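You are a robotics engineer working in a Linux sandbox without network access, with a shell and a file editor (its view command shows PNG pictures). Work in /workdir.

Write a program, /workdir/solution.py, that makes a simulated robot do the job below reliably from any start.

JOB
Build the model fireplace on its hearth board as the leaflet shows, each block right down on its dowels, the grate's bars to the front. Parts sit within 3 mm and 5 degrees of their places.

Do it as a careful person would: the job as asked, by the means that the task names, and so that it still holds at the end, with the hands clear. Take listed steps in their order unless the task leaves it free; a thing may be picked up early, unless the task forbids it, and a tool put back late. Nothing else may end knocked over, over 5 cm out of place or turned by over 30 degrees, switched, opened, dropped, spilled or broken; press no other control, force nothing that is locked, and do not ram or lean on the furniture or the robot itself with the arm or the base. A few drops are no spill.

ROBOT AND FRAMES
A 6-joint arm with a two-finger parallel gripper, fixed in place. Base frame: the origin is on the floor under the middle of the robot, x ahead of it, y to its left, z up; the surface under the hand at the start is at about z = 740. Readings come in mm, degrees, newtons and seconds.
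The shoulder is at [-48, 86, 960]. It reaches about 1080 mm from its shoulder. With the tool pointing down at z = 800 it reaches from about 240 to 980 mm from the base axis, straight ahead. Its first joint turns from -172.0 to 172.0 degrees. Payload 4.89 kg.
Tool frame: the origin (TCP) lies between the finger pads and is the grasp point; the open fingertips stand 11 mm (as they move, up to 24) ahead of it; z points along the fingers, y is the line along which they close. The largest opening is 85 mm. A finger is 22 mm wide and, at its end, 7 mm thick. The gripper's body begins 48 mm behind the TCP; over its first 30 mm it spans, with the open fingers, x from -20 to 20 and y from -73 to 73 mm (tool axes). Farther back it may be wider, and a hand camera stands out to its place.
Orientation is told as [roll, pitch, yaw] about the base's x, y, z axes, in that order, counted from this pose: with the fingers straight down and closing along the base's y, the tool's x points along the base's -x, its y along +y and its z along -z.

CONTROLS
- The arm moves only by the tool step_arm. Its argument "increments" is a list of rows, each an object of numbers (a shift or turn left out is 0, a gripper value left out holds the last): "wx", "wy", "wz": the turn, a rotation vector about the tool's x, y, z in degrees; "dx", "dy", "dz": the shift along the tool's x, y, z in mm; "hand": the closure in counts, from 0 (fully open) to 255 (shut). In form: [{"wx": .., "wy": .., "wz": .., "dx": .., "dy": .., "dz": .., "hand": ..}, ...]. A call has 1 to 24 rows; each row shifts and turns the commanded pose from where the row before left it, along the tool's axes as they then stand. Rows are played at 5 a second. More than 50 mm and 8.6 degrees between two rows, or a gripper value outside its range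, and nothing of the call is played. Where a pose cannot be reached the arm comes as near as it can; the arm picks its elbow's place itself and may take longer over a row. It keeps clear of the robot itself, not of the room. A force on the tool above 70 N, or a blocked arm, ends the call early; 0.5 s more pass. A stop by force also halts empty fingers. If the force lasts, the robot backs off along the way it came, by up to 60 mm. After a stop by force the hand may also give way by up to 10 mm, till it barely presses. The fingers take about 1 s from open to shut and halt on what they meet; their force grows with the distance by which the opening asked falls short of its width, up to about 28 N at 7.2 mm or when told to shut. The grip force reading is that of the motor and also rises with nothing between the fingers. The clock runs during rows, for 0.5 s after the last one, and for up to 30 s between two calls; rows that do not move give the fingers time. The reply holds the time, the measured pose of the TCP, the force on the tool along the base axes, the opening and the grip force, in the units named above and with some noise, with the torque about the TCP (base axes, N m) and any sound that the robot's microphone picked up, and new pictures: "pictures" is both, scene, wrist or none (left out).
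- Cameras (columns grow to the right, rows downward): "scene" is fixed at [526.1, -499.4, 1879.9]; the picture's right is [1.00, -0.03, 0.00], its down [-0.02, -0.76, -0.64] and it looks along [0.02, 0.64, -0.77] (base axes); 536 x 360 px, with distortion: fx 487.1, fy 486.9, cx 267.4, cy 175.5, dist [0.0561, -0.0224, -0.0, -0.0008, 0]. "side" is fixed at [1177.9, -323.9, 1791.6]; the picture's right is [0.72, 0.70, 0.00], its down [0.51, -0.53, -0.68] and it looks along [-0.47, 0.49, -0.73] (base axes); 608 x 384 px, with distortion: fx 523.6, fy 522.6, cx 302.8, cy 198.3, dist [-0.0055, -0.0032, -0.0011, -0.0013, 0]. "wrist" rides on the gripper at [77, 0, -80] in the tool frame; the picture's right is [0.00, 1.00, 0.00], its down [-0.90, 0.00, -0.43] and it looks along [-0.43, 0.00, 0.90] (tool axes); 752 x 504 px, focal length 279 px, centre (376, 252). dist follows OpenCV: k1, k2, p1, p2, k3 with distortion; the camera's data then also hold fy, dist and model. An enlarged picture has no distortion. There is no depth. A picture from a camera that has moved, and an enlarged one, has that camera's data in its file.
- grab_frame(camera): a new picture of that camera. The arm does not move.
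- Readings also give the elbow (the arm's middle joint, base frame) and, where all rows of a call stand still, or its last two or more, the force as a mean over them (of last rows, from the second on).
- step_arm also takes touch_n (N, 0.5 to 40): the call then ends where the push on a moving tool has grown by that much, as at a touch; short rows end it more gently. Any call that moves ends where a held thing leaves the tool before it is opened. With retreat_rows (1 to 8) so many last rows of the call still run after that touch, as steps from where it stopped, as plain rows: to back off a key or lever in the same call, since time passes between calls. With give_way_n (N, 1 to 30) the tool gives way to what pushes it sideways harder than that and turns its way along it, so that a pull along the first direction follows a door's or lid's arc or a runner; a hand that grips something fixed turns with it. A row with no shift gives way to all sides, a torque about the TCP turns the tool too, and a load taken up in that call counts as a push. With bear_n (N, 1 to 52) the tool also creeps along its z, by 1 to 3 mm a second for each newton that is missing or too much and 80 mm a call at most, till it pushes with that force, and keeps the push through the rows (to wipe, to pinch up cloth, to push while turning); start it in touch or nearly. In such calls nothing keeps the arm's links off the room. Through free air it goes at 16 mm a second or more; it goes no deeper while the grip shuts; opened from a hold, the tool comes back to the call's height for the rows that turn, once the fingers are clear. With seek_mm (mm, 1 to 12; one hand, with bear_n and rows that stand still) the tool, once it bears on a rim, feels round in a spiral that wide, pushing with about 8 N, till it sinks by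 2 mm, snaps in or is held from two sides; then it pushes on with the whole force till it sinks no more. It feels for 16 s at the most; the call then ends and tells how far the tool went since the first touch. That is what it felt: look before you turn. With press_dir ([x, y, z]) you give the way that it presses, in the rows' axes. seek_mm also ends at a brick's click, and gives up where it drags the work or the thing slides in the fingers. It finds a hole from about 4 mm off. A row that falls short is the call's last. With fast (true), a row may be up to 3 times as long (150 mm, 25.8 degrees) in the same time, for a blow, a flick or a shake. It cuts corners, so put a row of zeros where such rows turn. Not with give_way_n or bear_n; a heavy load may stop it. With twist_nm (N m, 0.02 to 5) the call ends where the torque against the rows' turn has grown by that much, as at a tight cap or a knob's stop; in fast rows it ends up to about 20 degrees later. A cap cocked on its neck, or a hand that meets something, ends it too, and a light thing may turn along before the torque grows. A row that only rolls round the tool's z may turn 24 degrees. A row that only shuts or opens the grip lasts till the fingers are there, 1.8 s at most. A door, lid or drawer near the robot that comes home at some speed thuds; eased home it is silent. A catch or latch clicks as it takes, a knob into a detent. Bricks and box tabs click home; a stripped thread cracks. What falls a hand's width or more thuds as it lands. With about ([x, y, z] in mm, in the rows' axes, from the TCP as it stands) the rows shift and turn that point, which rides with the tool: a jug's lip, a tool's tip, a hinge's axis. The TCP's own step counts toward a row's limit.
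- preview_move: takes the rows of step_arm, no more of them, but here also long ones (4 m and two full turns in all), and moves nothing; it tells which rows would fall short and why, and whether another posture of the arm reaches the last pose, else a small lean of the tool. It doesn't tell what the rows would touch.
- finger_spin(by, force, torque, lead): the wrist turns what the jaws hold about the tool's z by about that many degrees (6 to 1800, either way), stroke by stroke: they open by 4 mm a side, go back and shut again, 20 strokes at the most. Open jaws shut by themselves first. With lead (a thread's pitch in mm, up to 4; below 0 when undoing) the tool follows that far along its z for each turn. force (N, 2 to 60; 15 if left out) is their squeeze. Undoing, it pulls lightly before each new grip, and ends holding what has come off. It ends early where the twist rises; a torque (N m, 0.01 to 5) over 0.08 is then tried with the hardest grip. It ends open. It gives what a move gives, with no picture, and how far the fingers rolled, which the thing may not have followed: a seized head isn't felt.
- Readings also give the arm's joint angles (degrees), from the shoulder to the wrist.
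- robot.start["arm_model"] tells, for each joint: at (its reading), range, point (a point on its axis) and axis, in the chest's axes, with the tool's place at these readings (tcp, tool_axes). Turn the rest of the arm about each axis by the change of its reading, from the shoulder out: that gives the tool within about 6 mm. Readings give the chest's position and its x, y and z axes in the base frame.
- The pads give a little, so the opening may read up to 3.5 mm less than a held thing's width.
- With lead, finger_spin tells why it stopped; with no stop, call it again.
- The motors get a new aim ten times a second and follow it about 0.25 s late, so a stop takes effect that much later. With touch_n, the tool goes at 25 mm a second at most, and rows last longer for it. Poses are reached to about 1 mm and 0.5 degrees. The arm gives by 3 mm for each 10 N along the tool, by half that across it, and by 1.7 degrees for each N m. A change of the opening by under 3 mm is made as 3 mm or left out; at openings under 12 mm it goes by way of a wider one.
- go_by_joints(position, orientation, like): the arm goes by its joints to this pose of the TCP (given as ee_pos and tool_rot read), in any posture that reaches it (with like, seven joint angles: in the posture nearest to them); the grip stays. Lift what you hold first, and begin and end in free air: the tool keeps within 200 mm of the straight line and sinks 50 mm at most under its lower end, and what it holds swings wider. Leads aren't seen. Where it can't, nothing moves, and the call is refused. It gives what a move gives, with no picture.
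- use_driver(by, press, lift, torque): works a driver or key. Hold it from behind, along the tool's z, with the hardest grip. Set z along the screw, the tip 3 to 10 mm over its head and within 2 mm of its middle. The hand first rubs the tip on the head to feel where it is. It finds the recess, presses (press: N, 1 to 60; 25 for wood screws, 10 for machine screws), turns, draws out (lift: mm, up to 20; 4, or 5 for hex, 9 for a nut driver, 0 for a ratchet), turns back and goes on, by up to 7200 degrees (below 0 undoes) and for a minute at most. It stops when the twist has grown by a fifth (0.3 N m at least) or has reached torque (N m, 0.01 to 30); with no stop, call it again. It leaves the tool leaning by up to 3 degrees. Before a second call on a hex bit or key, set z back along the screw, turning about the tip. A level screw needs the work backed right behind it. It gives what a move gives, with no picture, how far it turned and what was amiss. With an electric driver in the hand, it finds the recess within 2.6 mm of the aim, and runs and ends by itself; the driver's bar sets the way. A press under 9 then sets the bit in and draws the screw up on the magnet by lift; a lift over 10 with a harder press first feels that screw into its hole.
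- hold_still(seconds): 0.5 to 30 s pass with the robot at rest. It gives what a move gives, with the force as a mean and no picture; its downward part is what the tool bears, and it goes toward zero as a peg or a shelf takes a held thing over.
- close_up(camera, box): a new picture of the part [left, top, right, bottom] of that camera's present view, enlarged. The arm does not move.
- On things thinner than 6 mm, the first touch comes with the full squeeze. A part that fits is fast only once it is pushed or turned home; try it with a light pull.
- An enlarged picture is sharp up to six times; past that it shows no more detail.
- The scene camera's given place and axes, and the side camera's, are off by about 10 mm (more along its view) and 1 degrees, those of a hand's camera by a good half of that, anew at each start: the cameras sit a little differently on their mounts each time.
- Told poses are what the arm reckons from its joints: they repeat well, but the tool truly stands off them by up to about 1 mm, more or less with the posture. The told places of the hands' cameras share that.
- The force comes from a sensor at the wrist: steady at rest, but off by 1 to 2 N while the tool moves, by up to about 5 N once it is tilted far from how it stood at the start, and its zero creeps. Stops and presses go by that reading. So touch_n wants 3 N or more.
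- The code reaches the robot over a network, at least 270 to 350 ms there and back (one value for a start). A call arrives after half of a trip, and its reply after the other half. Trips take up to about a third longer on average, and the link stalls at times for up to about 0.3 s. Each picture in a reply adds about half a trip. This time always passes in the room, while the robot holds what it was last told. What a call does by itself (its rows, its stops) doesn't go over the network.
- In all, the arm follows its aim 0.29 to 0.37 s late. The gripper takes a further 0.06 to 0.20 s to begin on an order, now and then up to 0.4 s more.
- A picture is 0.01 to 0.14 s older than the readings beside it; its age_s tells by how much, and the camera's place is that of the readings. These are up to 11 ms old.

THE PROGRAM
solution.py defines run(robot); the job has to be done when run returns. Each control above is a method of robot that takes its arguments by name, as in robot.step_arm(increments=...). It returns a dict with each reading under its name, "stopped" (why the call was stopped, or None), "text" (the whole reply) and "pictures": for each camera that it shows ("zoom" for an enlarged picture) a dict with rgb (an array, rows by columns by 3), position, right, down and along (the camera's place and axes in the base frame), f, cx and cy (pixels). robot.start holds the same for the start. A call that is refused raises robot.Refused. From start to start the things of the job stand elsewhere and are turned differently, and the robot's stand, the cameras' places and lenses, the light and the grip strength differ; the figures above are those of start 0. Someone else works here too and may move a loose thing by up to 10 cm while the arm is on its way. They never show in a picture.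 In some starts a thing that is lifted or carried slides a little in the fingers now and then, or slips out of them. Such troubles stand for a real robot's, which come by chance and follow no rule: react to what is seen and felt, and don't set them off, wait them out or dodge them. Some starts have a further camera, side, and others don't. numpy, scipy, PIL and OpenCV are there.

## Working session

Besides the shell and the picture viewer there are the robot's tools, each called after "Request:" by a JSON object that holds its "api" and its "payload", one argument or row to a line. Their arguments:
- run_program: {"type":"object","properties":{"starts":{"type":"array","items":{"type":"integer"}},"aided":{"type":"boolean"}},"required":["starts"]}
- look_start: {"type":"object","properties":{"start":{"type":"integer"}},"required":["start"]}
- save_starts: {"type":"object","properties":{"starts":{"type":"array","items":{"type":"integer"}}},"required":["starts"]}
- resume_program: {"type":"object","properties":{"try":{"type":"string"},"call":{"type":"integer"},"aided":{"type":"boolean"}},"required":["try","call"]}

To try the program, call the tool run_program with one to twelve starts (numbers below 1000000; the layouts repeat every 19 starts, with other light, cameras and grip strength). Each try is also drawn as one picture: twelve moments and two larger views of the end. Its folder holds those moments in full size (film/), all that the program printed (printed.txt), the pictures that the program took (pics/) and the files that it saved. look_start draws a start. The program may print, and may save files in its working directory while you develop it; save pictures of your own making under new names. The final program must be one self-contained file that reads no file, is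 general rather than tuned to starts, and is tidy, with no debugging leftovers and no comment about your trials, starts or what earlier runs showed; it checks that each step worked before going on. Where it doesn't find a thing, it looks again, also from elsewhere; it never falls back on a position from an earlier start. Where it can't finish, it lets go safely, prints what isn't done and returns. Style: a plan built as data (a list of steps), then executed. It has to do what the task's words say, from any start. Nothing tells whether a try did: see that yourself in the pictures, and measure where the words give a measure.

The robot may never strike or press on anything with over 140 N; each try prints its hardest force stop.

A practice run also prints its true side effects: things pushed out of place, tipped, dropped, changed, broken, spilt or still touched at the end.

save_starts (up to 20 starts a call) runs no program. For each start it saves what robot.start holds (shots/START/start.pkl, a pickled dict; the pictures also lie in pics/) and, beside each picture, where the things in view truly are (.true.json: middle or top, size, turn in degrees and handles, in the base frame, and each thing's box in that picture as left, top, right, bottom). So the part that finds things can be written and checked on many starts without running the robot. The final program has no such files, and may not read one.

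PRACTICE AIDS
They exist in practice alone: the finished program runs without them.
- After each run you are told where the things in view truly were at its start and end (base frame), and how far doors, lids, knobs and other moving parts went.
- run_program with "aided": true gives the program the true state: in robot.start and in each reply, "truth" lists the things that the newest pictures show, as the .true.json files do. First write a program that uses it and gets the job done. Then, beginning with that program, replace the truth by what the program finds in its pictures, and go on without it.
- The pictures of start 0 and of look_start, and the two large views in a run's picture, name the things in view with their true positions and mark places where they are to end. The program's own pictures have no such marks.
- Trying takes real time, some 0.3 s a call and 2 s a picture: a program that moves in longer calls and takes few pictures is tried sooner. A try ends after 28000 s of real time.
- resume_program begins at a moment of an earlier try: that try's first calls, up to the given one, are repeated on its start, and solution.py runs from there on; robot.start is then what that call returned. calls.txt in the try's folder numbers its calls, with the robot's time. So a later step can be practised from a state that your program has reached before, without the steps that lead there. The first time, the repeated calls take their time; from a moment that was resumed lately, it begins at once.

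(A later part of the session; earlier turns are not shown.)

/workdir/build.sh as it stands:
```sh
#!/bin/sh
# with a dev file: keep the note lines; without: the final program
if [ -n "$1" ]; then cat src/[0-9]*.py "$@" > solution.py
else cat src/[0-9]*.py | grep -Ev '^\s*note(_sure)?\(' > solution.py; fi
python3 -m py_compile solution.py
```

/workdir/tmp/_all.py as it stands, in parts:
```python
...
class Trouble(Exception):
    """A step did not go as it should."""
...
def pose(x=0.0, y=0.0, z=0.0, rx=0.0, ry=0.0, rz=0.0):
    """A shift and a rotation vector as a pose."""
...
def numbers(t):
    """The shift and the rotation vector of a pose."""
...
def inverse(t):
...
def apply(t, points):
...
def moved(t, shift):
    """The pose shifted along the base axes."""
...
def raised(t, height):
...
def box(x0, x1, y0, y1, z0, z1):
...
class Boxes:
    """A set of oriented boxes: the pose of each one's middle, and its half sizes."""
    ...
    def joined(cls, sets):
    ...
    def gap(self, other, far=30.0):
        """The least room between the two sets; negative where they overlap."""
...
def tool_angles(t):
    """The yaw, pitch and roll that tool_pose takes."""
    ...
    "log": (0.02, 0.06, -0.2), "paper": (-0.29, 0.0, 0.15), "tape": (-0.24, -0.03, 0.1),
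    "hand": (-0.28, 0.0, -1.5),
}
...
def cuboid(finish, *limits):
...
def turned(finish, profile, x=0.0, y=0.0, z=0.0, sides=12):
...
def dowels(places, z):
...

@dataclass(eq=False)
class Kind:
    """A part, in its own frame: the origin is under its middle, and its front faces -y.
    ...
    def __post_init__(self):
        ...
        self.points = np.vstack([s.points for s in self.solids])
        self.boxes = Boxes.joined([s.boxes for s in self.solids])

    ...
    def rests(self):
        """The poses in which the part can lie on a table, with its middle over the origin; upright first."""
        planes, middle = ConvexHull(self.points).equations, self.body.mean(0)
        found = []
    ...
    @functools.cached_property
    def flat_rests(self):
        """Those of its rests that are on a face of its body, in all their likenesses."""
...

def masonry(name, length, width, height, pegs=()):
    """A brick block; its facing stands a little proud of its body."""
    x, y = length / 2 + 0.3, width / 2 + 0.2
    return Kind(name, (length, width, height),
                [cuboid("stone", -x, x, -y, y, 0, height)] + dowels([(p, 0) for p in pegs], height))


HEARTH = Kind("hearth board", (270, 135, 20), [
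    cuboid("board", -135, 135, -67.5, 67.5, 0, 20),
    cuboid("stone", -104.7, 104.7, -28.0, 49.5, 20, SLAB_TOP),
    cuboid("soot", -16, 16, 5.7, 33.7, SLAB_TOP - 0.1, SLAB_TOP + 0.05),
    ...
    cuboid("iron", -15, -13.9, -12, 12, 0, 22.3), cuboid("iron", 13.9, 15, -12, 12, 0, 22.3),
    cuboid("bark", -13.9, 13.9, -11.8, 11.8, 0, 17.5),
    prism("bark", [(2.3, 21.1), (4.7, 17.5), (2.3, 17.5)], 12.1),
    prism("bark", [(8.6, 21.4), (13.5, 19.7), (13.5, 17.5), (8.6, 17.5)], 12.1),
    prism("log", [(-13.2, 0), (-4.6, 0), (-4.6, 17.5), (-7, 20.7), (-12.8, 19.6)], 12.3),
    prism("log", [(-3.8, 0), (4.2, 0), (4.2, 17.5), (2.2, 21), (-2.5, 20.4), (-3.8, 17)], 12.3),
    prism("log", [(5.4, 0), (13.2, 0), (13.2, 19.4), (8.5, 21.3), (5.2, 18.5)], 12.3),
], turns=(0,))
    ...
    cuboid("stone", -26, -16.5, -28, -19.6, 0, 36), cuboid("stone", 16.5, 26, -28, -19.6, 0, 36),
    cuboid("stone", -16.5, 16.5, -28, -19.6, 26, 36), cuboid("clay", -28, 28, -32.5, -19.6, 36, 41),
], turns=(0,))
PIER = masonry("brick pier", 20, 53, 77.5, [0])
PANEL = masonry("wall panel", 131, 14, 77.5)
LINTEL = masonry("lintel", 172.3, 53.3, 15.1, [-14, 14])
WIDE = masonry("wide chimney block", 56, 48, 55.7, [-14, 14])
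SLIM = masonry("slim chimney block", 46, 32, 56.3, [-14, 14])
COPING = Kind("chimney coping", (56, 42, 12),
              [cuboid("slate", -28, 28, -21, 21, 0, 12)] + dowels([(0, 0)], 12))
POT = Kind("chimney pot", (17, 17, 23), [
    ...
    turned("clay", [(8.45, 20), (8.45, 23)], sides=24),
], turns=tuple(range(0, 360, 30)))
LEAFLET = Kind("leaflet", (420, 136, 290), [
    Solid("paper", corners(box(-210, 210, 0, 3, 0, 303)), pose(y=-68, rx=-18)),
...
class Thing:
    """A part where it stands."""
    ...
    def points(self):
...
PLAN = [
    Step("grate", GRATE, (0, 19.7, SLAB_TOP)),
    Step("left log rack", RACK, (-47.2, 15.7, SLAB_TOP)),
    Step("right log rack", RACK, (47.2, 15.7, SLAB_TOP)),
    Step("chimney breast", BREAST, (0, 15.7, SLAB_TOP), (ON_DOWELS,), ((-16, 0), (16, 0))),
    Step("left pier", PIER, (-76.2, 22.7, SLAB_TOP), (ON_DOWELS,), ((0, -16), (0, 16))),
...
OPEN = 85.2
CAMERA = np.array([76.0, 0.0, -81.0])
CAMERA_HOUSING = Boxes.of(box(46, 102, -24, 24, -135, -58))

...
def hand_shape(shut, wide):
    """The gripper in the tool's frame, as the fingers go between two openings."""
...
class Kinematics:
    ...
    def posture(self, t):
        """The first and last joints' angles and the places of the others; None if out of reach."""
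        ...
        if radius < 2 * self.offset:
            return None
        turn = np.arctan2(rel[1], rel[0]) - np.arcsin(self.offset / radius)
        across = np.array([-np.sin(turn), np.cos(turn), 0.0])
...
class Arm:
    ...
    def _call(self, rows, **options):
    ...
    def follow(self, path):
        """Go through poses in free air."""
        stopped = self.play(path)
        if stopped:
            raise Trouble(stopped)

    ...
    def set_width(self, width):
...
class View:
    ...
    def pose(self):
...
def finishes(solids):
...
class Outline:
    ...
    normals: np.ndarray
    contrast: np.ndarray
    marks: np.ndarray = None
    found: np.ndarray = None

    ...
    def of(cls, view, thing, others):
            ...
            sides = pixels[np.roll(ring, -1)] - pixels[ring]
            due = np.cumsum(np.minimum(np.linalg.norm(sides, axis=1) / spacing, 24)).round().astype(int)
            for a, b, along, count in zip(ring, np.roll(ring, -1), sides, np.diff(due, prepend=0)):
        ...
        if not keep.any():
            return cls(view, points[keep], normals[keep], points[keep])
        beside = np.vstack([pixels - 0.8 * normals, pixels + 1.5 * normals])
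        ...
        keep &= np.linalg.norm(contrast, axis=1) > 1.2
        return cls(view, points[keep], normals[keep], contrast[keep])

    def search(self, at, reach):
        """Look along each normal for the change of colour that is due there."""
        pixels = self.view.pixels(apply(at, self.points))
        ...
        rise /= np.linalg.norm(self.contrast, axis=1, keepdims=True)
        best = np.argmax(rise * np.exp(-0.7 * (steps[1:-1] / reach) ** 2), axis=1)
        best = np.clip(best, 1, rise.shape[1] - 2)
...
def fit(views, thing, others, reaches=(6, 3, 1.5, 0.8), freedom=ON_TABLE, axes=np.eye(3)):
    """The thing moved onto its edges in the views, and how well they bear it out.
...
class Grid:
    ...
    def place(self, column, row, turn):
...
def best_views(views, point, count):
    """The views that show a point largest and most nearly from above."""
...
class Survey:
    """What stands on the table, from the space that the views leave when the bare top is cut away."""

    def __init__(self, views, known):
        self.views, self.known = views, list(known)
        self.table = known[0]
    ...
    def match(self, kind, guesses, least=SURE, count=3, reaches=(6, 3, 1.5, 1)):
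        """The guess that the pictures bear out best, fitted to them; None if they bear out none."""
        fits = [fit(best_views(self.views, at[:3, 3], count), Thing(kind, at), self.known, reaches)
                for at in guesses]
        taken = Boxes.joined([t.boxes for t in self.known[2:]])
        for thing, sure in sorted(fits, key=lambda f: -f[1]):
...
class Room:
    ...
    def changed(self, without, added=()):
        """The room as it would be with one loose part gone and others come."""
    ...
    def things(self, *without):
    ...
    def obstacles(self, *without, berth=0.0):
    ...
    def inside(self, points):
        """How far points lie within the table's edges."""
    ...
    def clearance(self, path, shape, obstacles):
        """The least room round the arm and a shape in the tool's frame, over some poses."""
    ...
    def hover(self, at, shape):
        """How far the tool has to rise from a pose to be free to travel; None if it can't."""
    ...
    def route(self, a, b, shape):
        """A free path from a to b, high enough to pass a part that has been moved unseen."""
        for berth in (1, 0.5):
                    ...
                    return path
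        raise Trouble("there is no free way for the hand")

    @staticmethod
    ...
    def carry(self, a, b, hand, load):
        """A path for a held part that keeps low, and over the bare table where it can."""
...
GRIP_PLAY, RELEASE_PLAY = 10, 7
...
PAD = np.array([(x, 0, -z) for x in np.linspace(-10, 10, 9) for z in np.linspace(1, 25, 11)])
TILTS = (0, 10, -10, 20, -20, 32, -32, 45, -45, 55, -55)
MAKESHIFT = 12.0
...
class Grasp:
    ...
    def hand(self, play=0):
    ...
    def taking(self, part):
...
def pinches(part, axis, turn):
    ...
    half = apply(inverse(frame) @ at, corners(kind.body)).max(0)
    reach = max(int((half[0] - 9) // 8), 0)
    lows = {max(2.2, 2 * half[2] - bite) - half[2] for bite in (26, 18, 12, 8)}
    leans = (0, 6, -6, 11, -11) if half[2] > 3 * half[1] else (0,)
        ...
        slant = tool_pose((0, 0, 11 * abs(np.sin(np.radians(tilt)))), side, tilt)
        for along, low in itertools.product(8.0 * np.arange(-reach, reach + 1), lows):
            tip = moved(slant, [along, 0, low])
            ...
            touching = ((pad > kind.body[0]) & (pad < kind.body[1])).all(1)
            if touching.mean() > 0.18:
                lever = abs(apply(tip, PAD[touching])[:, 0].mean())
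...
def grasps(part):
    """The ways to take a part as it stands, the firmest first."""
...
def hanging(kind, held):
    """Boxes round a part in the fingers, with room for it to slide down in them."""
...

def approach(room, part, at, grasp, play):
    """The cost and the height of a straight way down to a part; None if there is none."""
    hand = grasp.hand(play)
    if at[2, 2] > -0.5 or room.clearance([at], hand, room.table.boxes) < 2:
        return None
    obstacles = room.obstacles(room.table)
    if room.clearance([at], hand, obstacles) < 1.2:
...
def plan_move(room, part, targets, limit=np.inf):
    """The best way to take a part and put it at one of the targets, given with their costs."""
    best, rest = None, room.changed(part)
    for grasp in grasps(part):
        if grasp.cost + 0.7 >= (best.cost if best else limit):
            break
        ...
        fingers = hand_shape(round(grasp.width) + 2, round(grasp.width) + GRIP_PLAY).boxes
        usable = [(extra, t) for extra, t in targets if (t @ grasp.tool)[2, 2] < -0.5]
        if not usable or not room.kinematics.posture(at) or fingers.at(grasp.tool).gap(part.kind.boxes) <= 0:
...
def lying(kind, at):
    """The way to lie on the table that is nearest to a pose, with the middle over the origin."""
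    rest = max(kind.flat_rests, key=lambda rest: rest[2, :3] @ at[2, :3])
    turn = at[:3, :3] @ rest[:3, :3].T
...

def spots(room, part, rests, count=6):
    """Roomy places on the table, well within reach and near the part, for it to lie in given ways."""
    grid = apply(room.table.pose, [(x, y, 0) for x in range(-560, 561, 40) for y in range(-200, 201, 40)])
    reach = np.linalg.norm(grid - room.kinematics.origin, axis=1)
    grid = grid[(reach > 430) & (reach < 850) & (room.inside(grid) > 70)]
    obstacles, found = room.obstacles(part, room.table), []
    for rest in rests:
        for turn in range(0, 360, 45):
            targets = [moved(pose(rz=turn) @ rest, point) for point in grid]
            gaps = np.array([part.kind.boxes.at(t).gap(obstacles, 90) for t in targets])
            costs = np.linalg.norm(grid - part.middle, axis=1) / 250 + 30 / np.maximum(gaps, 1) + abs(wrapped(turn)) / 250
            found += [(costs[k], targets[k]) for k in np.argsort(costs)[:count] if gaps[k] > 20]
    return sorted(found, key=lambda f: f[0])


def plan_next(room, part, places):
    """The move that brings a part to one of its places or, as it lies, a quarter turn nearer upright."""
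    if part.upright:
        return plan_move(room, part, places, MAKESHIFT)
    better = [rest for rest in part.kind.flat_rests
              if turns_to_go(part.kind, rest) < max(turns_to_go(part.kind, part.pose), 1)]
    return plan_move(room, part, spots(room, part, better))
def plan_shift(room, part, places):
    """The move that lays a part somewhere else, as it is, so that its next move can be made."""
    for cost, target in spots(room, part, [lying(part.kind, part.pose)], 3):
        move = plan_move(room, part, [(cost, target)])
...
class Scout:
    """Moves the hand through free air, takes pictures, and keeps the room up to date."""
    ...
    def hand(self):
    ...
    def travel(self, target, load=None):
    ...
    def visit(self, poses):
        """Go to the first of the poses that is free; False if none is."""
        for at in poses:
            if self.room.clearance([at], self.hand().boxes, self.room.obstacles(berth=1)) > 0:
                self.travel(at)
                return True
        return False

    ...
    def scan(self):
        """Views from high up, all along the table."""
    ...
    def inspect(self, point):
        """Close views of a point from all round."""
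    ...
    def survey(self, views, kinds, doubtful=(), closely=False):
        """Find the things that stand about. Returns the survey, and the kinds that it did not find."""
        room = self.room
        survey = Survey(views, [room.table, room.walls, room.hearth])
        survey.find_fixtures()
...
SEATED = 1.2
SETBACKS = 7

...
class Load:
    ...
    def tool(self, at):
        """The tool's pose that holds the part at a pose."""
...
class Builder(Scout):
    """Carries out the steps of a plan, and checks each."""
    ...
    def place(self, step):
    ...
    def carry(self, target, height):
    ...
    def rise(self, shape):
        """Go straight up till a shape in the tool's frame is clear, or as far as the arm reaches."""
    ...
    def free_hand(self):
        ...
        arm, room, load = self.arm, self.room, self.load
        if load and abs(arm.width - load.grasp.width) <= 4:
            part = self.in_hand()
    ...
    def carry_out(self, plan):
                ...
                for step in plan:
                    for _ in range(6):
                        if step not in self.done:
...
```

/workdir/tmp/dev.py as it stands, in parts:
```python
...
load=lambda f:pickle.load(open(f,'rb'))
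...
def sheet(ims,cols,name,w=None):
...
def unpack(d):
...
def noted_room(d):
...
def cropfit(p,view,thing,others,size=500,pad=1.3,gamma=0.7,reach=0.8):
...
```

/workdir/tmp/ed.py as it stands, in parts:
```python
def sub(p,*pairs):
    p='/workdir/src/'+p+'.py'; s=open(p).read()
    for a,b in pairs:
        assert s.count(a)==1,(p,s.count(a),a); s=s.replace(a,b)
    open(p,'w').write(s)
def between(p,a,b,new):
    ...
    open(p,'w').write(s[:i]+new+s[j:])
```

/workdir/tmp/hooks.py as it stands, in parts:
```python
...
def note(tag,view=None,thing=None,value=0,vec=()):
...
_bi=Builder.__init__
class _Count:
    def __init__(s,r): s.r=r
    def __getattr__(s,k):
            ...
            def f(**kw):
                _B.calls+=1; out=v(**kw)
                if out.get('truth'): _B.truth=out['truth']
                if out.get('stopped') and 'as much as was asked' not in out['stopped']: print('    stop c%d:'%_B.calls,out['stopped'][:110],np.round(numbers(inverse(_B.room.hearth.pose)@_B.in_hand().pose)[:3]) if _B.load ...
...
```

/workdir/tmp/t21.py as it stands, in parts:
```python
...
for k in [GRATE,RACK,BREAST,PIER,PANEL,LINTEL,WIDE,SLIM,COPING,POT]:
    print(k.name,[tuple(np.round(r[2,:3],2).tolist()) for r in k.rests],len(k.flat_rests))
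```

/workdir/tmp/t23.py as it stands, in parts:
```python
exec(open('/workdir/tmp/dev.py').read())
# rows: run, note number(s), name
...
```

View /workdir/tmp/o.png

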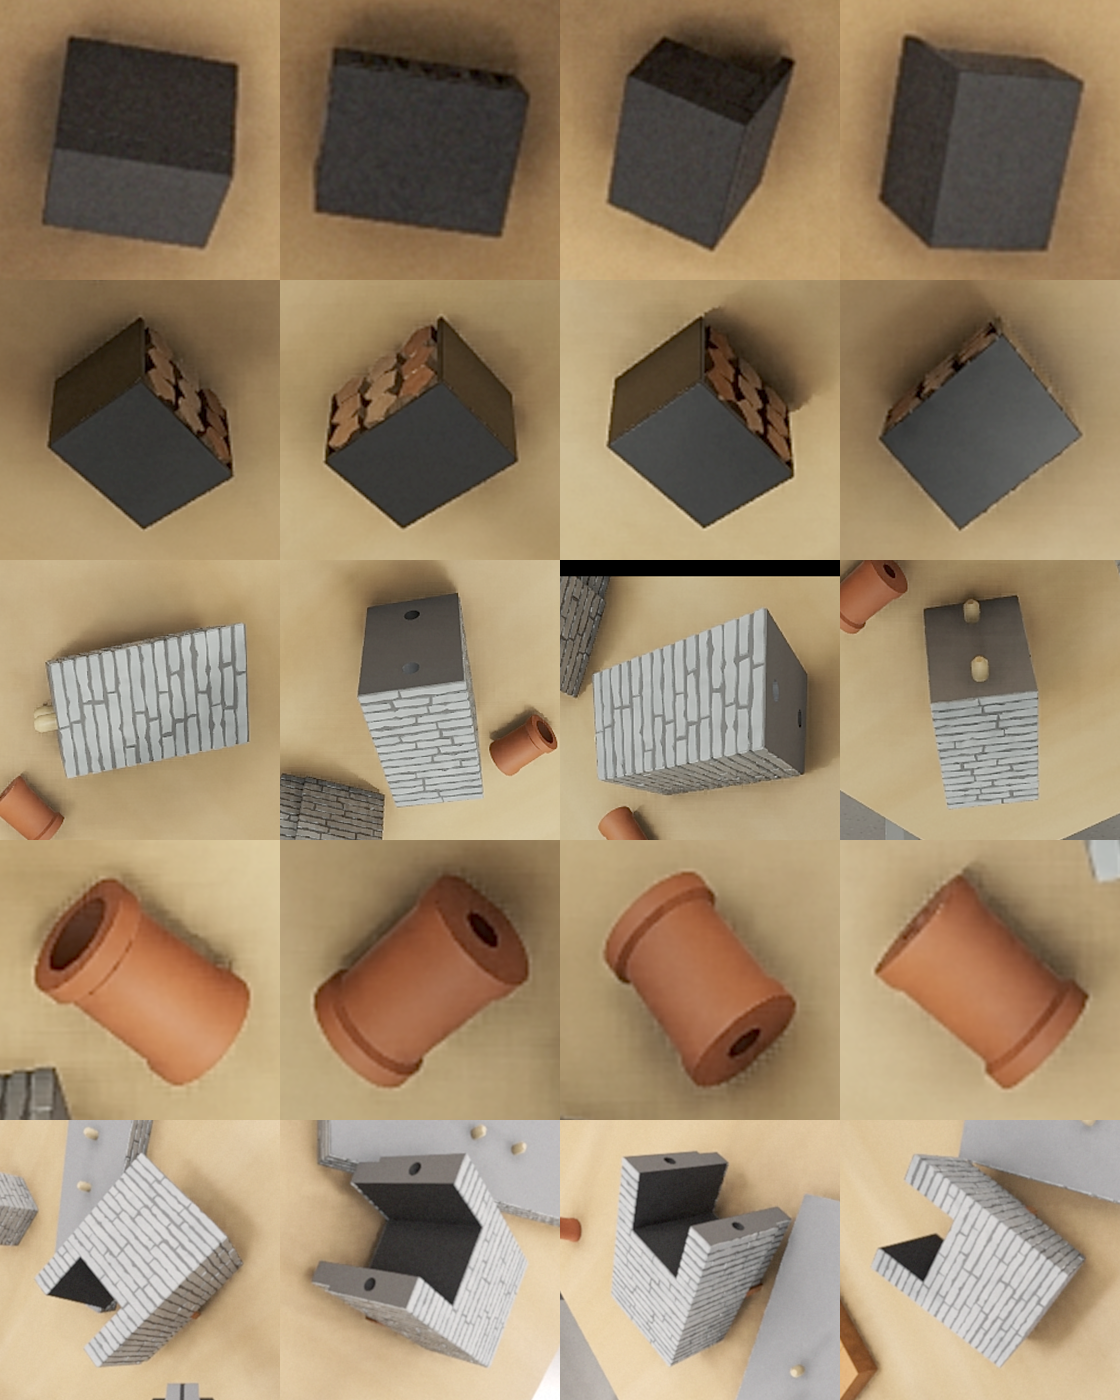

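```bash
cd /workdir
python3 - <<'E'
import sys; sys.path.insert(0,'tmp')
from ed import *
sub('20_parts',
('''    "hand": (-0.28, 0.0, -1.5),''','''    "hole": (-0.25, 0.1, -1.6), "hand": (-0.28, 0.0, -1.5),'''),
('''@dataclass(eq=False)
class Kind:''','''def holes(places, z=0.0, radius=2.9):
    return [turned("hole", [(radius, -0.02), (radius, 0.02)], x, y, z) for x, y in places]


@dataclass(eq=False)
class Kind:'''),
('''def masonry(name, length, width, height, pegs=()):''','''def masonry(name, length, width, height, sockets, pegs):'''),
('''    return Kind(name, (length, width, height),
                [cuboid("stone", -x, x, -y, y, 0, height)] + dowels([(p, 0) for p in pegs], height))
''','''    return Kind(name, (length, width, height),
                [cuboid("stone", -x, x, -y, y, 0, height)] + holes(sockets) + dowels(pegs, height))


def pair(x=0.0, y=0.0):
    return [(-x, -y), (x, y)]
'''),
('''    cuboid("bark", -13.9, 13.9, -11.8, 11.8, 0, 17.5),''','''    cuboid("iron", -13.9, 13.9, -12, 12, 0, 1.2), cuboid("bark", -13.9, 13.9, -11.8, 11.8, 1.2, 17.5),'''),
('[(-13.2, 0), (-4.6, 0),','[(-13.2, 2), (-4.6, 2),'),('[(-3.8, 0), (4.2, 0),','[(-3.8, 2), (4.2, 2),'),('[(5.4, 0), (13.2, 0),','[(5.4, 2), (13.2, 2),'),
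('''cuboid("clay", -28, 28, -32.5, -19.6, 36, 41),
], turns=(0,))''','''cuboid("clay", -28, 28, -32.5, -19.6, 36, 41),
    cuboid("iron", -16.5, -16.4, -19.4, 19.4, 0.1, 26), cuboid("iron", 16.4, 16.5, -19.4, 19.4, 0.1, 26),
    cuboid("iron", -16.4, 16.4, -19.4, 19.4, 25.9, 26),
] + holes(pair(22.5)), turns=(0,))'''),
('20, 53, 77.5, [0])','20, 53, 77.5, pair(y=16), [(0, 0)])'),('131, 14, 77.5)','131, 14, 77.5, pair(40), [])'),
('15.1, [-14, 14])','15.1, pair(76.2), pair(14))'),('55.7, [-14, 14])','55.7, pair(14), pair(14))'),('56.3, [-14, 14])','56.3, pair(14), pair(14))'),
('0, 12)] + dowels([(0, 0)], 12))','0, 12)] + holes(pair(14)) + dowels([(0, 0)], 12))'),
('''], turns=tuple(range(0, 360, 30)))
LEAF''','''] + holes([(0, 0)]) + holes([(0, 0)], 23, 5.8), turns=tuple(range(0, 360, 30)))
LEAF'''),
('self.boxes = Boxes.joined([s.boxes for s in self.solids])','self.boxes = Boxes.joined([s.boxes for s in self.solids if s.boxes.halves.min() > 0.1])'),
('planes, middle = ConvexHull(self.points).equations, self.body.mean(0)','bulk = np.vstack([s.points for s in self.solids if s.finish != "hole"])\n        planes, middle = ConvexHull(bulk).equations, self.body.mean(0)'),
)
sub('40_vision',
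('''            due = np.cumsum(np.minimum(np.linalg.norm(sides, axis=1) / spacing, 24)).round().astype(int)''',
'''            counts = np.linalg.norm(sides, axis=1) / (1.5 if solid.finish == "hole" else spacing)
            due = np.cumsum(np.minimum(counts, 24)).round().astype(int)'''))
sub('30_arm',('box(46, 102, -24, 24, -135, -58)','box(46, 99, -24, 24, -135, -64)'))
sub('50_room',
('TILTS = (0, 10, -10, 20, -20, 32, -32, 45, -45, 55, -55)','TILTS = [0] + [sign * tilt for tilt in (10, 20, 29, 37, 45, 53, 61) for sign in (1, -1)]'),
('''    reach = max(int((half[0] - 9) // 8), 0)
''','''    pitch, edge = (8, 9) if part.upright else (np.clip(half[0] / 4, 3, 8), -2)
    reach = max(int((half[0] - edge) // pitch), 0)
'''),
('8.0 * np.arange(-reach, reach + 1)','pitch * np.arange(-reach, reach + 1)'),
('''    if at[2, 2] > -0.5 or room.clearance([at], hand, room.table.boxes) < 2:
        return None
''','''    if not over_table(room, at[None], hand)[0] or not room.kinematics.posture(at):
        return None
'''),
('''def approach(room''','''def over_table(room, poses, hand):
    """Which of the tool's poses point down enough, and keep the hand off the table."""
    boxes = Boxes.joined([hand, CAMERA_HOUSING]).at(poses)
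    lowest = boxes.poses[:, 2, 3] - (np.abs(boxes.poses[:, 2, :3]) * boxes.halves).sum(1)
    return (poses[:, 2, 2] < -0.45) & (lowest.reshape(len(poses), -1).min(1) > room.table.pose[2, 3] + 2)


def approach(room'''),
('''    for grasp in grasps(part):
''','''    ends = np.reshape([t for _, t in targets], (-1, 4, 4))
    for grasp in grasps(part) if targets else []:
'''),
('''usable = [(extra, t) for extra, t in targets if (t @ grasp.tool)[2, 2] < -0.5]''','''usable = list(itertools.compress(targets, over_table(room, ends @ grasp.tool, grasp.hand(RELEASE_PLAY))))'''),
('''        raise Trouble("there is no free way for the hand")
''','''        return None
'''),
('''        """A free path from a to b, high enough to pass a part that has been moved unseen."""''','''        """A free path from a to b, high enough to pass a part that has been moved unseen; None if there is none."""'''),
)
sub('30_arm',('''        """Go through poses in free air."""
''','''        """Go through poses in free air."""
        if path is None:
            raise Trouble("there is no free way for the hand")
'''))
sub('60_scout',('''        for at in poses:
            if self.room.clearance([at], self.hand().boxes, self.room.obstacles(berth=1)) > 0:
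                self.travel(at)
                return True
''','''        room, hand = self.room, self.hand().boxes
        for at in poses:
            path = room.clearance([at], hand, room.obstacles(berth=1)) > 0 and room.route(self.arm.aim, at, hand)
            if path:
                self.arm.follow(path)
                return True
'''),
('survey = Survey(views, [room.table, room.walls, room.hearth])','survey = Survey(views, [room.table, room.walls, room.hearth], room.loose + room.fixtures)'))
sub('45_search',('''    def __init__(self, views, known):
        self.views, self.known = views, list(known)''','''    def __init__(self, views, known, earlier):
        self.views, self.known, self.earlier = views, list(known), earlier'''),
('''        fits = [fit(best_views(self.views, at[:3, 3], count), Thing(kind, at), self.known, reaches)
                for at in guesses]
''','''        things = [t for t in self.earlier if t.kind is kind] + [Thing(kind, at) for at in guesses]
        fits = [fit(best_views(self.views, t.middle, count), t, self.known, reaches) for t in things]
'''))
s=open('/workdir/tmp/hooks.py').read()
s=s.replace("if out.get('truth'): _B.truth=out['truth']","if out.get('truth'): _merge(out['truth'])")
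s=s.replace("class _Count:","""def _merge(new):
    T=_B.truth=list(_B.truth or []); fresh=[]
    for t in new:
        same=[x for x in T if x['name']==t['name'] and not any(x is f for f in fresh)]
        full=len([x for x in T if x['name']==t['name']])>=(2 if t['name'] in('log rack','brick pier') else 1)
        if same:
            x=min(same,key=lambda x:np.linalg.norm(np.subtract(x['centre'],t['centre'])))
            if full or np.linalg.norm(np.subtract(x['centre'],t['centre']))<12: T[:]=[y for y in T if y is not x]
        T.append(t); fresh.append(t)
class _Count:""")
open('/workdir/tmp/hooks.py','w').write(s)
E
cat > tmp/t24.py <<'E'
exec(open('/workdir/tmp/dev.py').read())
# offline uprighting plans from a survey note
for f in sys.argv[1:]:
    room=noted_room(load(f))
    for p in [p for p in room.loose if not p.upright]:
        for _ in range(4):
            t0=time.time(); m=plan_next(room,p,[]); how='turn'
            if not m: m=plan_shift(room,p,[]); how='shift'
            print(f[5:],p.kind.name,p.pose[2,:3],how,m and (round(m.cost,1),round(m.grasp.width),tool_angles(m.grasp.taking(p)).round(),tool_angles(m.target@m.grasp.tool).round()),round(time.time()-t0,1))
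            if not m: break
            q=Thing(p.kind,m.target); room=room.changed(p,[q]); p=q
            if p.upright: break
E
python3 tmp/t21.py; python3 tmp/t24.py runs/018_start0/n020*.pkl runs/018_start1/n031*.pkl runs/018_start6/n062*.pkl runs/018_start5/n015* runs/018_start5/n045* runs/018_start6/n046*
```

```text
fire grate [(0.0, 0.0, 1.0), (0.0, 1.0, 0.0), (0.0, -1.0, 0.0), (1.0, 0.02, -0.0), (-1.0, 0.02, -0.0), (0.0, 0.41, -0.91)] 5
log rack [(0.0, 0.0, 1.0), (-1.0, 0.0, 0.0), (1.0, 0.0, 0.0), (0.0, -1.0, 0.0), (0.0, 1.0, 0.0), (0.0, 0.0, -1.0)] 6
chimney breast [(0.0, 0.0, 1.0), (0.0, 0.99, 0.12), (1.0, 0.0, 0.0), (-1.0, 0.0, 0.0), (0.0, -1.0, 0.0), (0.0, 0.94, -0.33), (0.0, 0.0, -1.0)] 5
brick pier [(0.0, 0.0, 1.0), (0.0, 1.0, 0.0), (1.0, 0.0, 0.0), (0.0, -0.27, -0.96)] 5
wall panel [(0.0, 0.0, 1.0), (0.0, 1.0, 0.0), (-1.0, 0.0, 0.0), (0.0, 0.0, -1.0)] 7
lintel [(0.0, 0.0, 1.0), (1.0, 0.0, 0.0), (0.0, -1.0, 0.0), (0.0, -0.26, -0.96)] 5
wide chimney block [(0.0, 0.0, 1.0), (1.0, 0.0, 0.0), (0.0, -1.0, 0.0), (0.48, 0.0, -0.88), (0.0, -0.29, -0.96)] 5
slim chimney block [(0.0, 0.0, 1.0), (1.0, 0.0, 0.0), (0.0, -1.0, 0.0), (0.0, -0.43, -0.9), (0.0, 0.0, -1.0)] 7
chimney coping [(0.0, 0.0, 1.0), (0.0, 1.0, 0.0), (-1.0, 0.0, 0.0), (0.0, 0.34, -0.94), (-0.25, 0.0, -0.97)] 5
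chimney pot [(0.0, 0.0, 1.0), (0.0, -1.0, 0.0), (0.0, 0.0, -1.0)] 17
018_start0/n020_survey.pkl fire grate [ 1.    0.02 -0.  ] shift None 17.0
018_start1/n031_survey.pkl fire grate [ 0.    0.41 -0.91] shift None 2.8
018_start6/n062_survey.pkl fire grate [ 0. -1.  0.] shift None 21.7
018_start5/n015_survey.pkl log rack [ 0.  0. -1.] turn (np.float64(5.8), 24, array([40., 29., -0.]), array([-135.,  -61.,    0.])) 2.7
018_start5/n015_survey.pkl log rack [1. 0. 0.] shift (np.float64(2.2), 24, array([-135.,   -0.,    0.]), array([-135.,   -0.,    0.])) 2.9
018_start5/n015_survey.pkl log rack [1. 0. 0.] turn (np.float64(6.9), 24, array([-135.,   29.,    0.]), array([-135.,  -61.,    0.])) 0.5
018_start5/n045_survey.pkl slim chimney block [1. 0. 0.] shift (np.float64(2.8), 32, array([-79.,  -0.,   0.]), array([-34.,  -0.,   0.])) 3.2
018_start5/n045_survey.pkl slim chimney block [1. 0. 0.] turn (np.float64(8.2), 32, array([-34.,  45.,   0.]), array([ -0., -45.,  -0.])) 1.4
018_start5/n045_survey.pkl chimney pot [ 0. -1.  0.] shift (np.float64(4.2), 23, array([138.,  -0.,   0.]), array([ 3., -0.,  0.])) 21.1
018_start5/n045_survey.pkl chimney pot [ 0. -1.  0.] turn (np.float64(8.8), 17, array([-87.,  45.,   0.]), array([ 45., -45.,   0.])) 0.6
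018_start6/n046_survey.pkl chimney breast [ 0.    0.94 -0.33] turn (np.float64(7.7), 56, array([56., 53.,  0.]), array([ 90., -56.,  -0.])) 0.5
```

```bash
cd /workdir && python3 - <<'E'
import sys; sys.path.insert(0,'tmp')
from ed import *
sub('50_room',('if touching.mean() > 0.18:','if touching.mean() > (0.18 if part.upright else 0.12):'))
E
python3 tmp/t24.py runs/018_start0/n020*.pkl runs/018_start1/n031*.pkl runs/018_start6/n062*.pkl | sed 's/np.float64//; s/array//g'
```

```text
018_start0/n020_survey.pkl fire grate [ 1.    0.02 -0.  ] shift ((2.8), 20, ([-78.,  -0.,   1.]), ([-78.,  -0.,   1.])) 1.5
018_start0/n020_survey.pkl fire grate [ 1.    0.02 -0.  ] turn ((6.2), 20, ([-78.,  29.,   1.]), ([-45., -61.,   0.])) 0.3
018_start1/n031_survey.pkl fire grate [ 0.    0.41 -0.91] shift None 4.2
018_start6/n062_survey.pkl fire grate [ 0. -1.  0.] turn ((6.8), 26, ([13., 29., -0.]), ([ -0., -61.,   0.])) 0.3
```

```bash
cd /workdir && cat > tmp/t25.py <<'E'
exec(open('/workdir/tmp/dev.py').read())
room=noted_room(load(sys.argv[1])); p=[p for p in room.loose if not p.upright][0]; rest=room.changed(p)
print(apply(inverse(room.table.pose),p.middle),p.points[:,2].min())
G=grasps(p); ok=[]
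for g in G:
    at=g.taking(p); f=hand_shape(round(g.width)+2,round(g.width)+10).boxes
    if room.kinematics.posture(at) and f.at(g.tool).gap(p.kind.boxes)>0 and approach(rest,p,at,g,10): ok.append(g)
print(len(G),len(ok),sorted({(round(g.width),*tool_angles(g.taking(p)).round().tolist()) for g in ok}))
print(lying(p.kind,p.pose)[2,:3])
E
python3 tmp/t25.py runs/018_start1/n031*.pkl
```

```text
[-316.67  108.65    9.69] 740.4612512752168
726 43 [(26, -100.0, -10.0, 0.0), (26, -100.0, -0.0, 0.0), (26, -100.0, 10.0, 0.0), (26, -100.0, 20.0, 0.0), (26, 80.0, -10.0, 0.0), (26, 80.0, -0.0, 0.0), (26, 80.0, 10.0, 0.0)]
[0. 1. 0.]
```

```bash
cd /workdir && python3 - <<'E'
import sys; sys.path.insert(0,'tmp')
from ed import *
between('20_parts','    def flat_rests','def masonry','''    def all_rests(self):
        """Its rests, with those that only look the same."""
        return self.rests[:1] + [rest @ pose(rz=turn) for rest in self.rests[1:] for turn in self.turns]


''')
sub('50_room',('max(kind.flat_rests,','max(kind.all_rests,'),
('''    better = [rest for rest in part.kind.flat_rests
              if turns_to_go''','''    better = [rest for rest in part.kind.all_rests if np.abs(rest[2, :3]).max() > 0.999
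              and turns_to_go'''))
E
sed -i 's/len(k.flat_rests)/len(k.all_rests)/' tmp/t21.py
python3 tmp/t24.py runs/018_start1/n031*.pkl | sed 's/np.float64//; s/array//g'
cat > tmp/t15.py <<'E'
exec(open('/workdir/tmp/dev.py').read())
# re-run the survey of notes: FILE[:doubtful kind] ...
for a in sys.argv[1:]:
    f,*dk=a.split(':'); f=glob.glob(f)[0]; d=load(f); vs=unpack(d); room=noted_room(d); sc=Scout.__new__(Scout); sc.room=room; room.loose=[]; room.fixtures=[]
    kinds=[s.kind for s in PLAN if s.name not in d['done']]; doubt=[k for k in kinds if dk and dk[0] in k.name][:1]
    for k in doubt: kinds.remove(k)
    t0=time.time(); s,miss=sc.survey(vs,kinds,doubt,bool(dk))
    print(f[5:],len(vs),'views; missing',[k.name for k in miss],'%.0fs'%(time.time()-t0),' '.join('%s %.2f%s'%(t.kind.name.split()[-1],t.sure,'' if t.upright else t.pose[2,:3].round(1).tolist()) for t in room.loose))
E
python3 tmp/t15.py 'runs/018_start1/n020*:grate' 'runs/018_start6/n043*:breast' 'runs/018_start5/n045*:slim' 'runs/018_start5/n015*:rack'
```

```text
018_start1/n031_survey.pkl fire grate [ 0.    0.41 -0.91] shift None 33.4
018_start1/n020_survey.pkl 14 views; missing [] 13s panel 0.79 breast 0.74 pier 0.68 pier 0.64 block 0.75 block 0.78 lintel 0.86 coping 0.85 rack 0.88 rack 0.74 pot 0.60 grate 0.86[0.0, 0.4, -0.9]
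018_start6/n043_survey.pkl 11 views; missing ['chimney breast'] 16s panel 0.89 pier 0.81 pier 0.78 block 0.76 block 0.67 lintel 0.72 coping 0.79 rack 0.76 rack 0.75 grate 0.79 pot 0.55
018_start5/n045_survey.pkl 16 views; missing [] 15s panel 0.86 breast 0.85 pier 0.71 pier 0.69 block 0.78 lintel 0.79 coping 0.97 rack 0.76 rack 0.71 grate 0.87 block 0.63[1.0, 0.0, 0.0] pot 0.84[0.0, -1.0, 0.0]
018_start5/n015_survey.pkl 13 views; missing [] 15s panel 0.81 breast 0.84 pier 0.74 pier 0.68 block 0.75 block 0.75 lintel 0.75 coping 0.65 rack 0.73 grate 0.91 pot 0.72 rack 0.74[0.0, 0.0, -1.0]
```

```bash
cd /workdir && cat >> tmp/t25.py <<'E'
for r in p.kind.all_rests:
    t=raised(r,740); n=[g for g in G if over_table(room,(t@g.tool)[None],g.hand(7))[0] and over_table(room,g.taking(p)[None],g.hand(10))[0]]
    print(r[2,:3],len(n),sorted({(round(g.width),round(tool_angles(g.taking(p))[1]),round(tool_angles(t@g.tool)[1])) for g in n})[:12])
E
python3 tmp/t25.py runs/018_start1/n031*.pkl | tail -6 | cut -c1-250
```

```text
[0. 0. 1.] 0 []
[0. 1. 0.] 22 [(26, -61, 5), (26, -53, 13), (26, -45, 21), (26, -37, 29), (26, -29, 37), (26, -20, 46), (26, 10, -56), (26, 20, -46), (26, 29, -37), (26, 37, -29), (26, 45, -21)]
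[ 0. -1.  0.] 0 []
[ 1.    0.02 -0.  ] 0 []
[-1.    0.02 -0.  ] 0 []
[ 0.    0.41 -0.91] 137 [(26, -61, -61), (26, -53, -53), (26, -45, -45), (26, -37, -37), (26, -29, -29), (26, -20, -20), (26, -10, -10), (26, 0, 0), (26, 10, 10), (26, 20, 20), (26, 29, 29), (26, 37, 37)]
```

```bash
cd /workdir && cat >> tmp/t25.py <<'E'
S=spots(room,p,[lying(p.kind,p.pose)],3); print(len(S))
for c,t in S[:3]:
    q=Thing(p.kind,t); r2=room.changed(p,[q]); T=spots(r2,q,[p.kind.all_rests[1]]); print(plan_move(room,p,[(c,t)]) is not None,len(T),plan_move(r2,q,T) is not None)
    for g in n0 if 0 else [g for g in grasps(q) if over_table(room,(T[0][1]@g.tool)[None],g.hand(7))[0]][:6]:
        at=g.taking(q); print('   ',tool_angles(at).round(),hand_shape(round(g.width)+2,round(g.width)+10).boxes.at(g.tool).gap(p.kind.boxes),approach(r2.changed(q),q,at,g,10),sum(approach(r2.changed(q),Thing(p.kind,x),x@g.tool,g,7) is not None for _,x in T))
E
python3 tmp/t25.py runs/018_start1/n031*.pkl | tail -22 | cut -c1-200 | head -12
```

```text
24
True 48 False
    [-100.   10.    0.] 0.9999969849448966 None 0
    [-100.   10.    0.] 0.9999970021391462 None 0
    [-100.   10.    0.] 0.9999978228001822 (0.3671399133306062, np.float64(33.85802999461701)) 0
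    [-100.   10.    0.] 0.9999973408807179 (0.4480436427511895, np.float64(33.339685125888366)) 0
    [-100.   20.    0.] 0.9999971612127645 None 0
    [-100.   10.    0.] 0.9999972380950197 None 0
True 48 False
    [-100.   10.    0.] 0.999996984944783 None 0
    [-100.   10.    0.] 0.9999970021390325 None 0
    [-100.   10.    0.] 0.9999978228000685 None 0
```

```bash
cd /workdir && cat > tmp/t26.py <<'E'
exec(open('/workdir/tmp/dev.py').read())
room=noted_room(load(sys.argv[1])); p=[p for p in room.loose if not p.upright][0]; rest=room.changed(p)
c,t=spots(room,p,[lying(p.kind,p.pose)],3)[0]; q=Thing(p.kind,t); T=spots(rest,q,[p.kind.all_rests[1]])
g=[g for g in grasps(q) if over_table(room,(T[0][1]@g.tool)[None],g.hand(7))[0]][2]
for _,x in T[::4]:
    at=x@g.tool; hand=g.hand(7); ob=rest.obstacles(rest.table); laden=Boxes.joined([hand,hanging(p.kind,inverse(g.tool))])
    print(apply(inverse(room.table.pose),x[:3,3]).round(),tool_angles(at).round(),room.kinematics.posture(at) is not None,rest.clearance([at],hand,ob),rest.hover(at,laden),rest.changed(None,[Thing(p.kind,x)]).hover(at,hand))
E
python3 tmp/t26.py runs/018_start1/n031*.pkl
```

```text
[-325.  165.   10.] [ 90. -56.  -0.] False -inf None None
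[-365.  125.   10.] [ 90. -56.  -0.] True -110.04139137029398 None None
[-285.  165.   10.] [ 90. -56.  -0.] True -148.61982745644053 None None
[-366.  120.   10.] [135. -56.   0.] True -65.56048895458119 None None
[-286.  160.   10.] [135. -56.   0.] True -91.96801852712626 170.34183159151848 170.34183159151848
[-325.  155.   10.] [180. -56.   0.] True -19.29875520258406 78.59204710876736 78.59204710876736
[-365.  115.   10.] [180. -56.   0.] True -31.393611286072755 77.33127944720414 77.33127944720414
[-275.  165.   10.] [ -0. -56.  -0.] True -157.21270820029426 None None
[-285.  155.   10.] [180. -56.   0.] True -37.42075044505557 78.59204710876736 78.59204710876736
[-360.  154.   10.] [-135.  -56.   -0.] False -inf None None
[-274.  120.   10.] [-45. -56.  -0.] True -48.463857982168165 None None
[-355.  155.   10.] [-90. -56.  -0.] True -44.08523525013436 78.59204710876736 78.59204710876736
```

```bash
cd /workdir && python3 - <<'E'
import sys; sys.path.insert(0,'tmp')
from ed import *
between('50_room','def spots(','def plan_next','''def spots(room, part, rests, count=6):
    """Roomy places all over the table for a part to lie in given ways, with their costs; near ones first."""
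    grid = apply(room.table.pose, [(x, y, 0) for x in range(-560, 561, 30) for y in range(-180, 181, 30)])
    reach = np.linalg.norm(grid - room.kinematics.origin, axis=1)
    grid = grid[(reach > 430) & (reach < 850) & (room.inside(grid) > 70)]
    obstacles, found = room.obstacles(part, room.table), []
    for rest, turn in itertools.product(rests, range(-135, 181, 45)):
        targets = [moved(pose(rz=turn) @ rest, point) for point in grid]
        gaps = np.array([part.kind.boxes.at(t).gap(obstacles, 90) for t in targets])
        costs = np.linalg.norm(grid - part.middle, axis=1) / 250 + 30 / np.maximum(gaps, 1) + abs(turn) / 250
        costs[gaps < 20] = np.inf
        for _ in range(count):
            best = costs.argmin()
            if np.isfinite(costs[best]):
                found.append((costs[best], targets[best]))
            costs[np.linalg.norm(grid - grid[best], axis=1) < 100] = np.inf
    return sorted(found, key=lambda f: f[0])


''')
sub('50_room',('[lying(part.kind, part.pose)], 3)','[lying(part.kind, part.pose)], 5)'))
E
python3 tmp/t24.py runs/018_start1/n031*.pkl runs/018_start5/n015* runs/018_start5/n045* | sed 's/np.float64//; s/array//g'
cat > tmp/t27.py <<'E'
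exec(open('/workdir/tmp/dev.py').read())
ims=[]
for a in sys.argv[1:]:
    r,n,name=a.split(':'); d=load(glob.glob(f'runs/{r}/n{int(n):03d}_*.pkl')[0]); vs=unpack(d); room=noted_room(d)
    th=sorted([t for t in room.loose if name in t.kind.name],key=lambda t:t.pose[2,2])[0]; o=room.things(th)
    vs=best_views(vs,th.middle,4); th,s=fit(vs,th,o); print(a,s)
    row=[cropfit(v.picture,v,th,o,280,reach=1.5) for v in vs]; ims+=row+[row[0]*0]*(4-len(row))
sheet(ims,4,'tmp/o.png')
E
python3 tmp/t27.py 018_start1:20:pot 018_start6:43:pot 018_start5:45:slim 018_start1:20:pier
```

```text
018_start1/n031_survey.pkl fire grate [ 0.    0.41 -0.91] turn ((5.6), 26, ([-100.,   10.,    0.]), ([-90., -56.,  -0.])) 1.6
018_start1/n031_survey.pkl fire grate [0. 1. 0.] shift ((3.4), 26, ([90., -0.,  0.]), ([180.,  -0.,   0.])) 3.6
018_start1/n031_survey.pkl fire grate [0. 1. 0.] turn ((6.8), 26, ([-0., 29., -0.]), ([-90., -61.,   0.])) 0.4
018_start5/n015_survey.pkl log rack [ 0.  0. -1.] turn ((5.7), 24, ([40., 29., -0.]), ([-90., -61.,   0.])) 3.4
018_start5/n015_survey.pkl log rack [1. 0. 0.] shift ((2.7), 24, ([90., -0., -0.]), ([ 0., -0., -0.])) 5.2
018_start5/n015_survey.pkl log rack [1. 0. 0.] turn ((5.3), 24, ([-180.,   29.,    0.]), ([-135.,  -61.,    0.])) 0.7
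018_start5/n045_survey.pkl slim chimney block [1. 0. 0.] shift ((2.8), 32, ([-79.,  -0.,   0.]), ([-34.,  -0.,   0.])) 3.9
018_start5/n045_survey.pkl slim chimney block [1. 0. 0.] turn ((8.5), 32, ([-34.,  45.,   0.]), ([ 45., -45.,   0.])) 1.6
018_start5/n045_survey.pkl chimney pot [ 0. -1.  0.] shift ((4.1), 17, ([-132.,   -0.,    0.]), ([-42.,  -0.,   0.])) 8.2
018_start5/n045_survey.pkl chimney pot [ 0. -1.  0.] turn ((8.0), 17, ([138.,  29.,   0.]), ([180., -61.,  -0.])) 0.5
018_start1:20:pot 0.6216216216216216
018_start6:43:pot 0.546875
018_start5:45:slim 0.6055363321799307
018_start1:20:pier 0.6833333333333333
```

View /workdir/tmp/o.png

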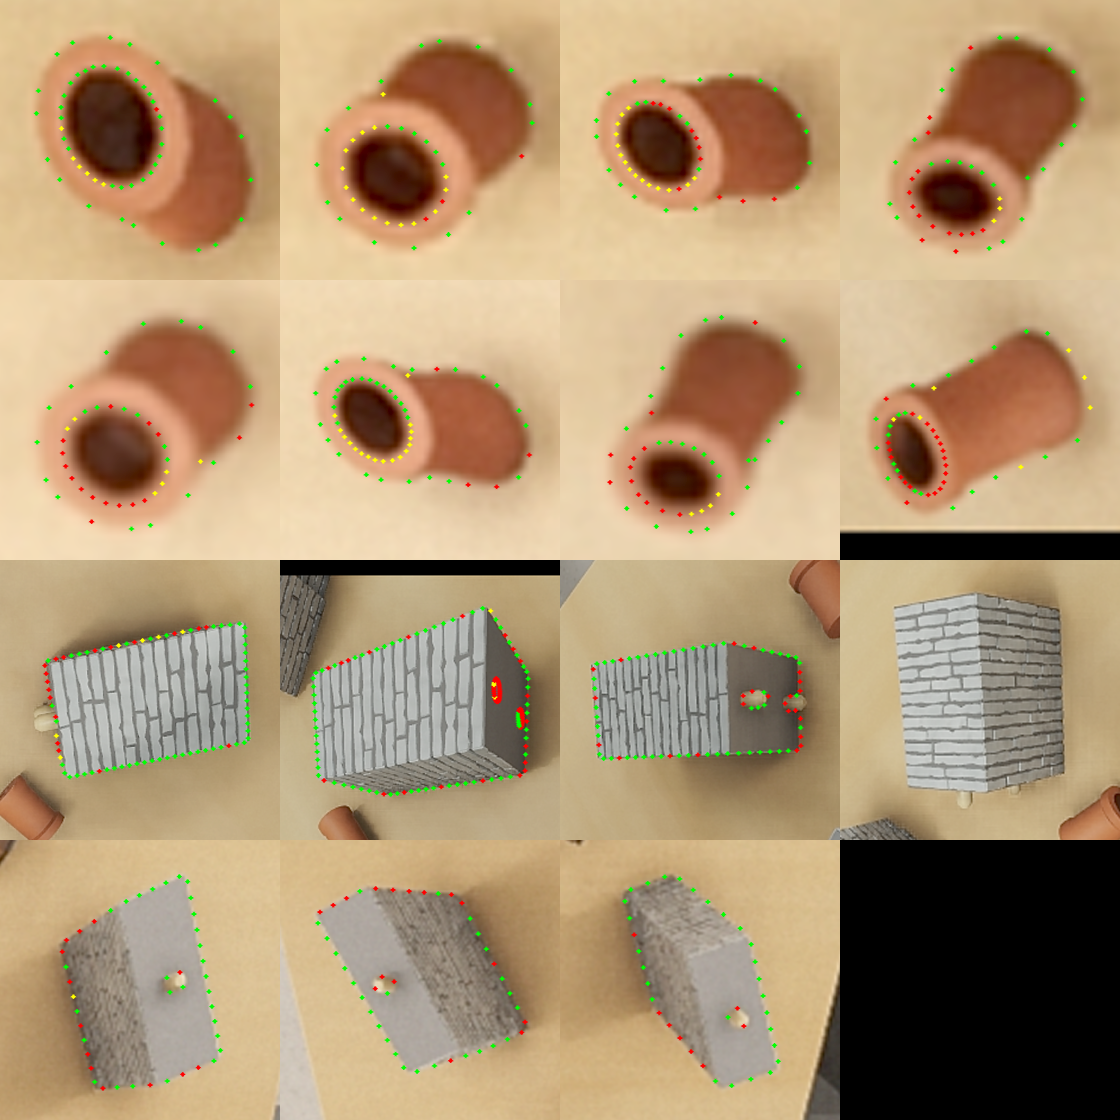

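```bash
cd /workdir && python3 - <<'E'
import sys; sys.path.insert(0,'tmp')
from ed import *
sub('20_parts',('23, 5.8)','23, 5.0)'),('"hole": (-0.25, 0.1, -1.6)','"hole": (-0.25, 0.1, -1.3)'))
sub('40_vision',
('''    contrast: np.ndarray
    marks''','''    contrast: np.ndarray
    hollow: np.ndarray
    marks'''),
('return cls(view, points[keep], normals[keep], points[keep])','return cls(view, points[keep], normals[keep], points[keep], keep[keep])'),
('return cls(view, points[keep], normals[keep], contrast[keep])','return cls(view, points[keep], normals[keep], contrast[keep], finishes(inner)[keep] == "hole")'),
('''        """Look along each normal for the change of colour that is due there."""''','''        """Look along each normal for the change of colour that is due there; a hole may be light or dark."""'''),
('''        best = np.argmax(rise''','''        rise[self.hollow] = 2 * np.abs(rise[self.hollow])
        best = np.argmax(rise'''))
sub('70_build',('for _ in range(6):','for _ in range(10):'),('if load and abs(arm.width - load.grasp.width) <= 4:','if load and arm.width > 5:'),('SETBACKS = 7','SETBACKS = 14'))
E
python3 tmp/t27.py 018_start1:20:pot 018_start6:43:pot 018_start5:45:slim
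cat > tmp/h_drop.py <<'E'
class _Stop(BaseException): pass
_rng=None; _dropped=set(); _last=[None]
_carry=Builder.carry
def _carry2(self,target,height):
    global _rng
    if _rng is None: _rng=np.random.default_rng(int(abs(self.robot.start['ee_pos'][0]*1000+self.robot.start['ee_pos'][1]*10))+SEED)
    n=len(self.done); load=self.load
    if n in _dropped or _rng.random()>CHANCE[n]: _dropped.add(n); return _carry(self,target,height)
    _dropped.add(n)
    path=self.room.carry(self.arm.aim,raised(load.tool(target),height),load.grasp.hand(),hanging(load.kind,load.held))
    k=int(_rng.integers(0,len(path))); first=max(0,k-16); self.arm.follow(path[:first]); chunk=path[first:k+3]
    rows=[dict(zip(("dx","dy","dz","wx","wy","wz"),map(float,numbers(inverse(a)@b)))) for a,b in zip([self.arm.aim]+chunk,chunk)]
    rows[k-first]['hand']=int(max(0,(OPEN-load.grasp.width-14)*3))
    self.arm._call(rows); self.arm.aim=self.arm.at; self.arm.set_width(0)
    note('DROPPED %s row %d/%d'%(load.kind.name,k,len(path)),None,None,0,numbers(inverse(self.room.hearth.pose)@path[k]@load.held)[:3]); _last[0]=load.kind
    raise Trouble('let fall')
Builder.carry=_carry2
_stock=Builder.take_stock; _lost=[0]
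def _stock2(self,kinds):
    _stock(self,kinds)
    lost=Counter(kinds)-Counter(t.kind for t in self.room.loose)
    known=self.room.loose+[Thing(s.kind,self.place(s)) for s in self.done]
    for k in set(lost)|({_last[0]} if _last[0] else set()):
        for t in _B.truth:
            if t['name'].endswith(k.name):
                near=min([np.linalg.norm(p.middle-t['centre']) for p in known if p.kind is k],default=999)
                note('LANDED '+k.name,None,None,near,[*apply(inverse(self.room.hearth.pose),t['centre']),t['tilt']])
                if k in lost and near>15:
                    _lost[0]+=1
                    if _lost[0]==2: note('lost',self.inspect(np.array(t['centre']))+self.scan(),Thing(k,pose(*t['centre']))); print('LOST',k.name); raise _Stop
    if not lost: _lost[0]=0
    _last[0]=None
Builder.take_stock=_stock2
_run0=_run
def _run(robot):
    try: _run0(robot)
    except _Stop: pass
SEED=1; CHANCE=[.25,.2,.2,.35,.35,.35,.6,.5,.5,.5,.6,.6]
E
./build.sh tmp/hooks.py tmp/h_drop.py
```

```text
018_start1:20:pot 0.7383720930232558
018_start6:43:pot 0.6647727272727273
018_start5:45:slim 0.7301038062283737
```

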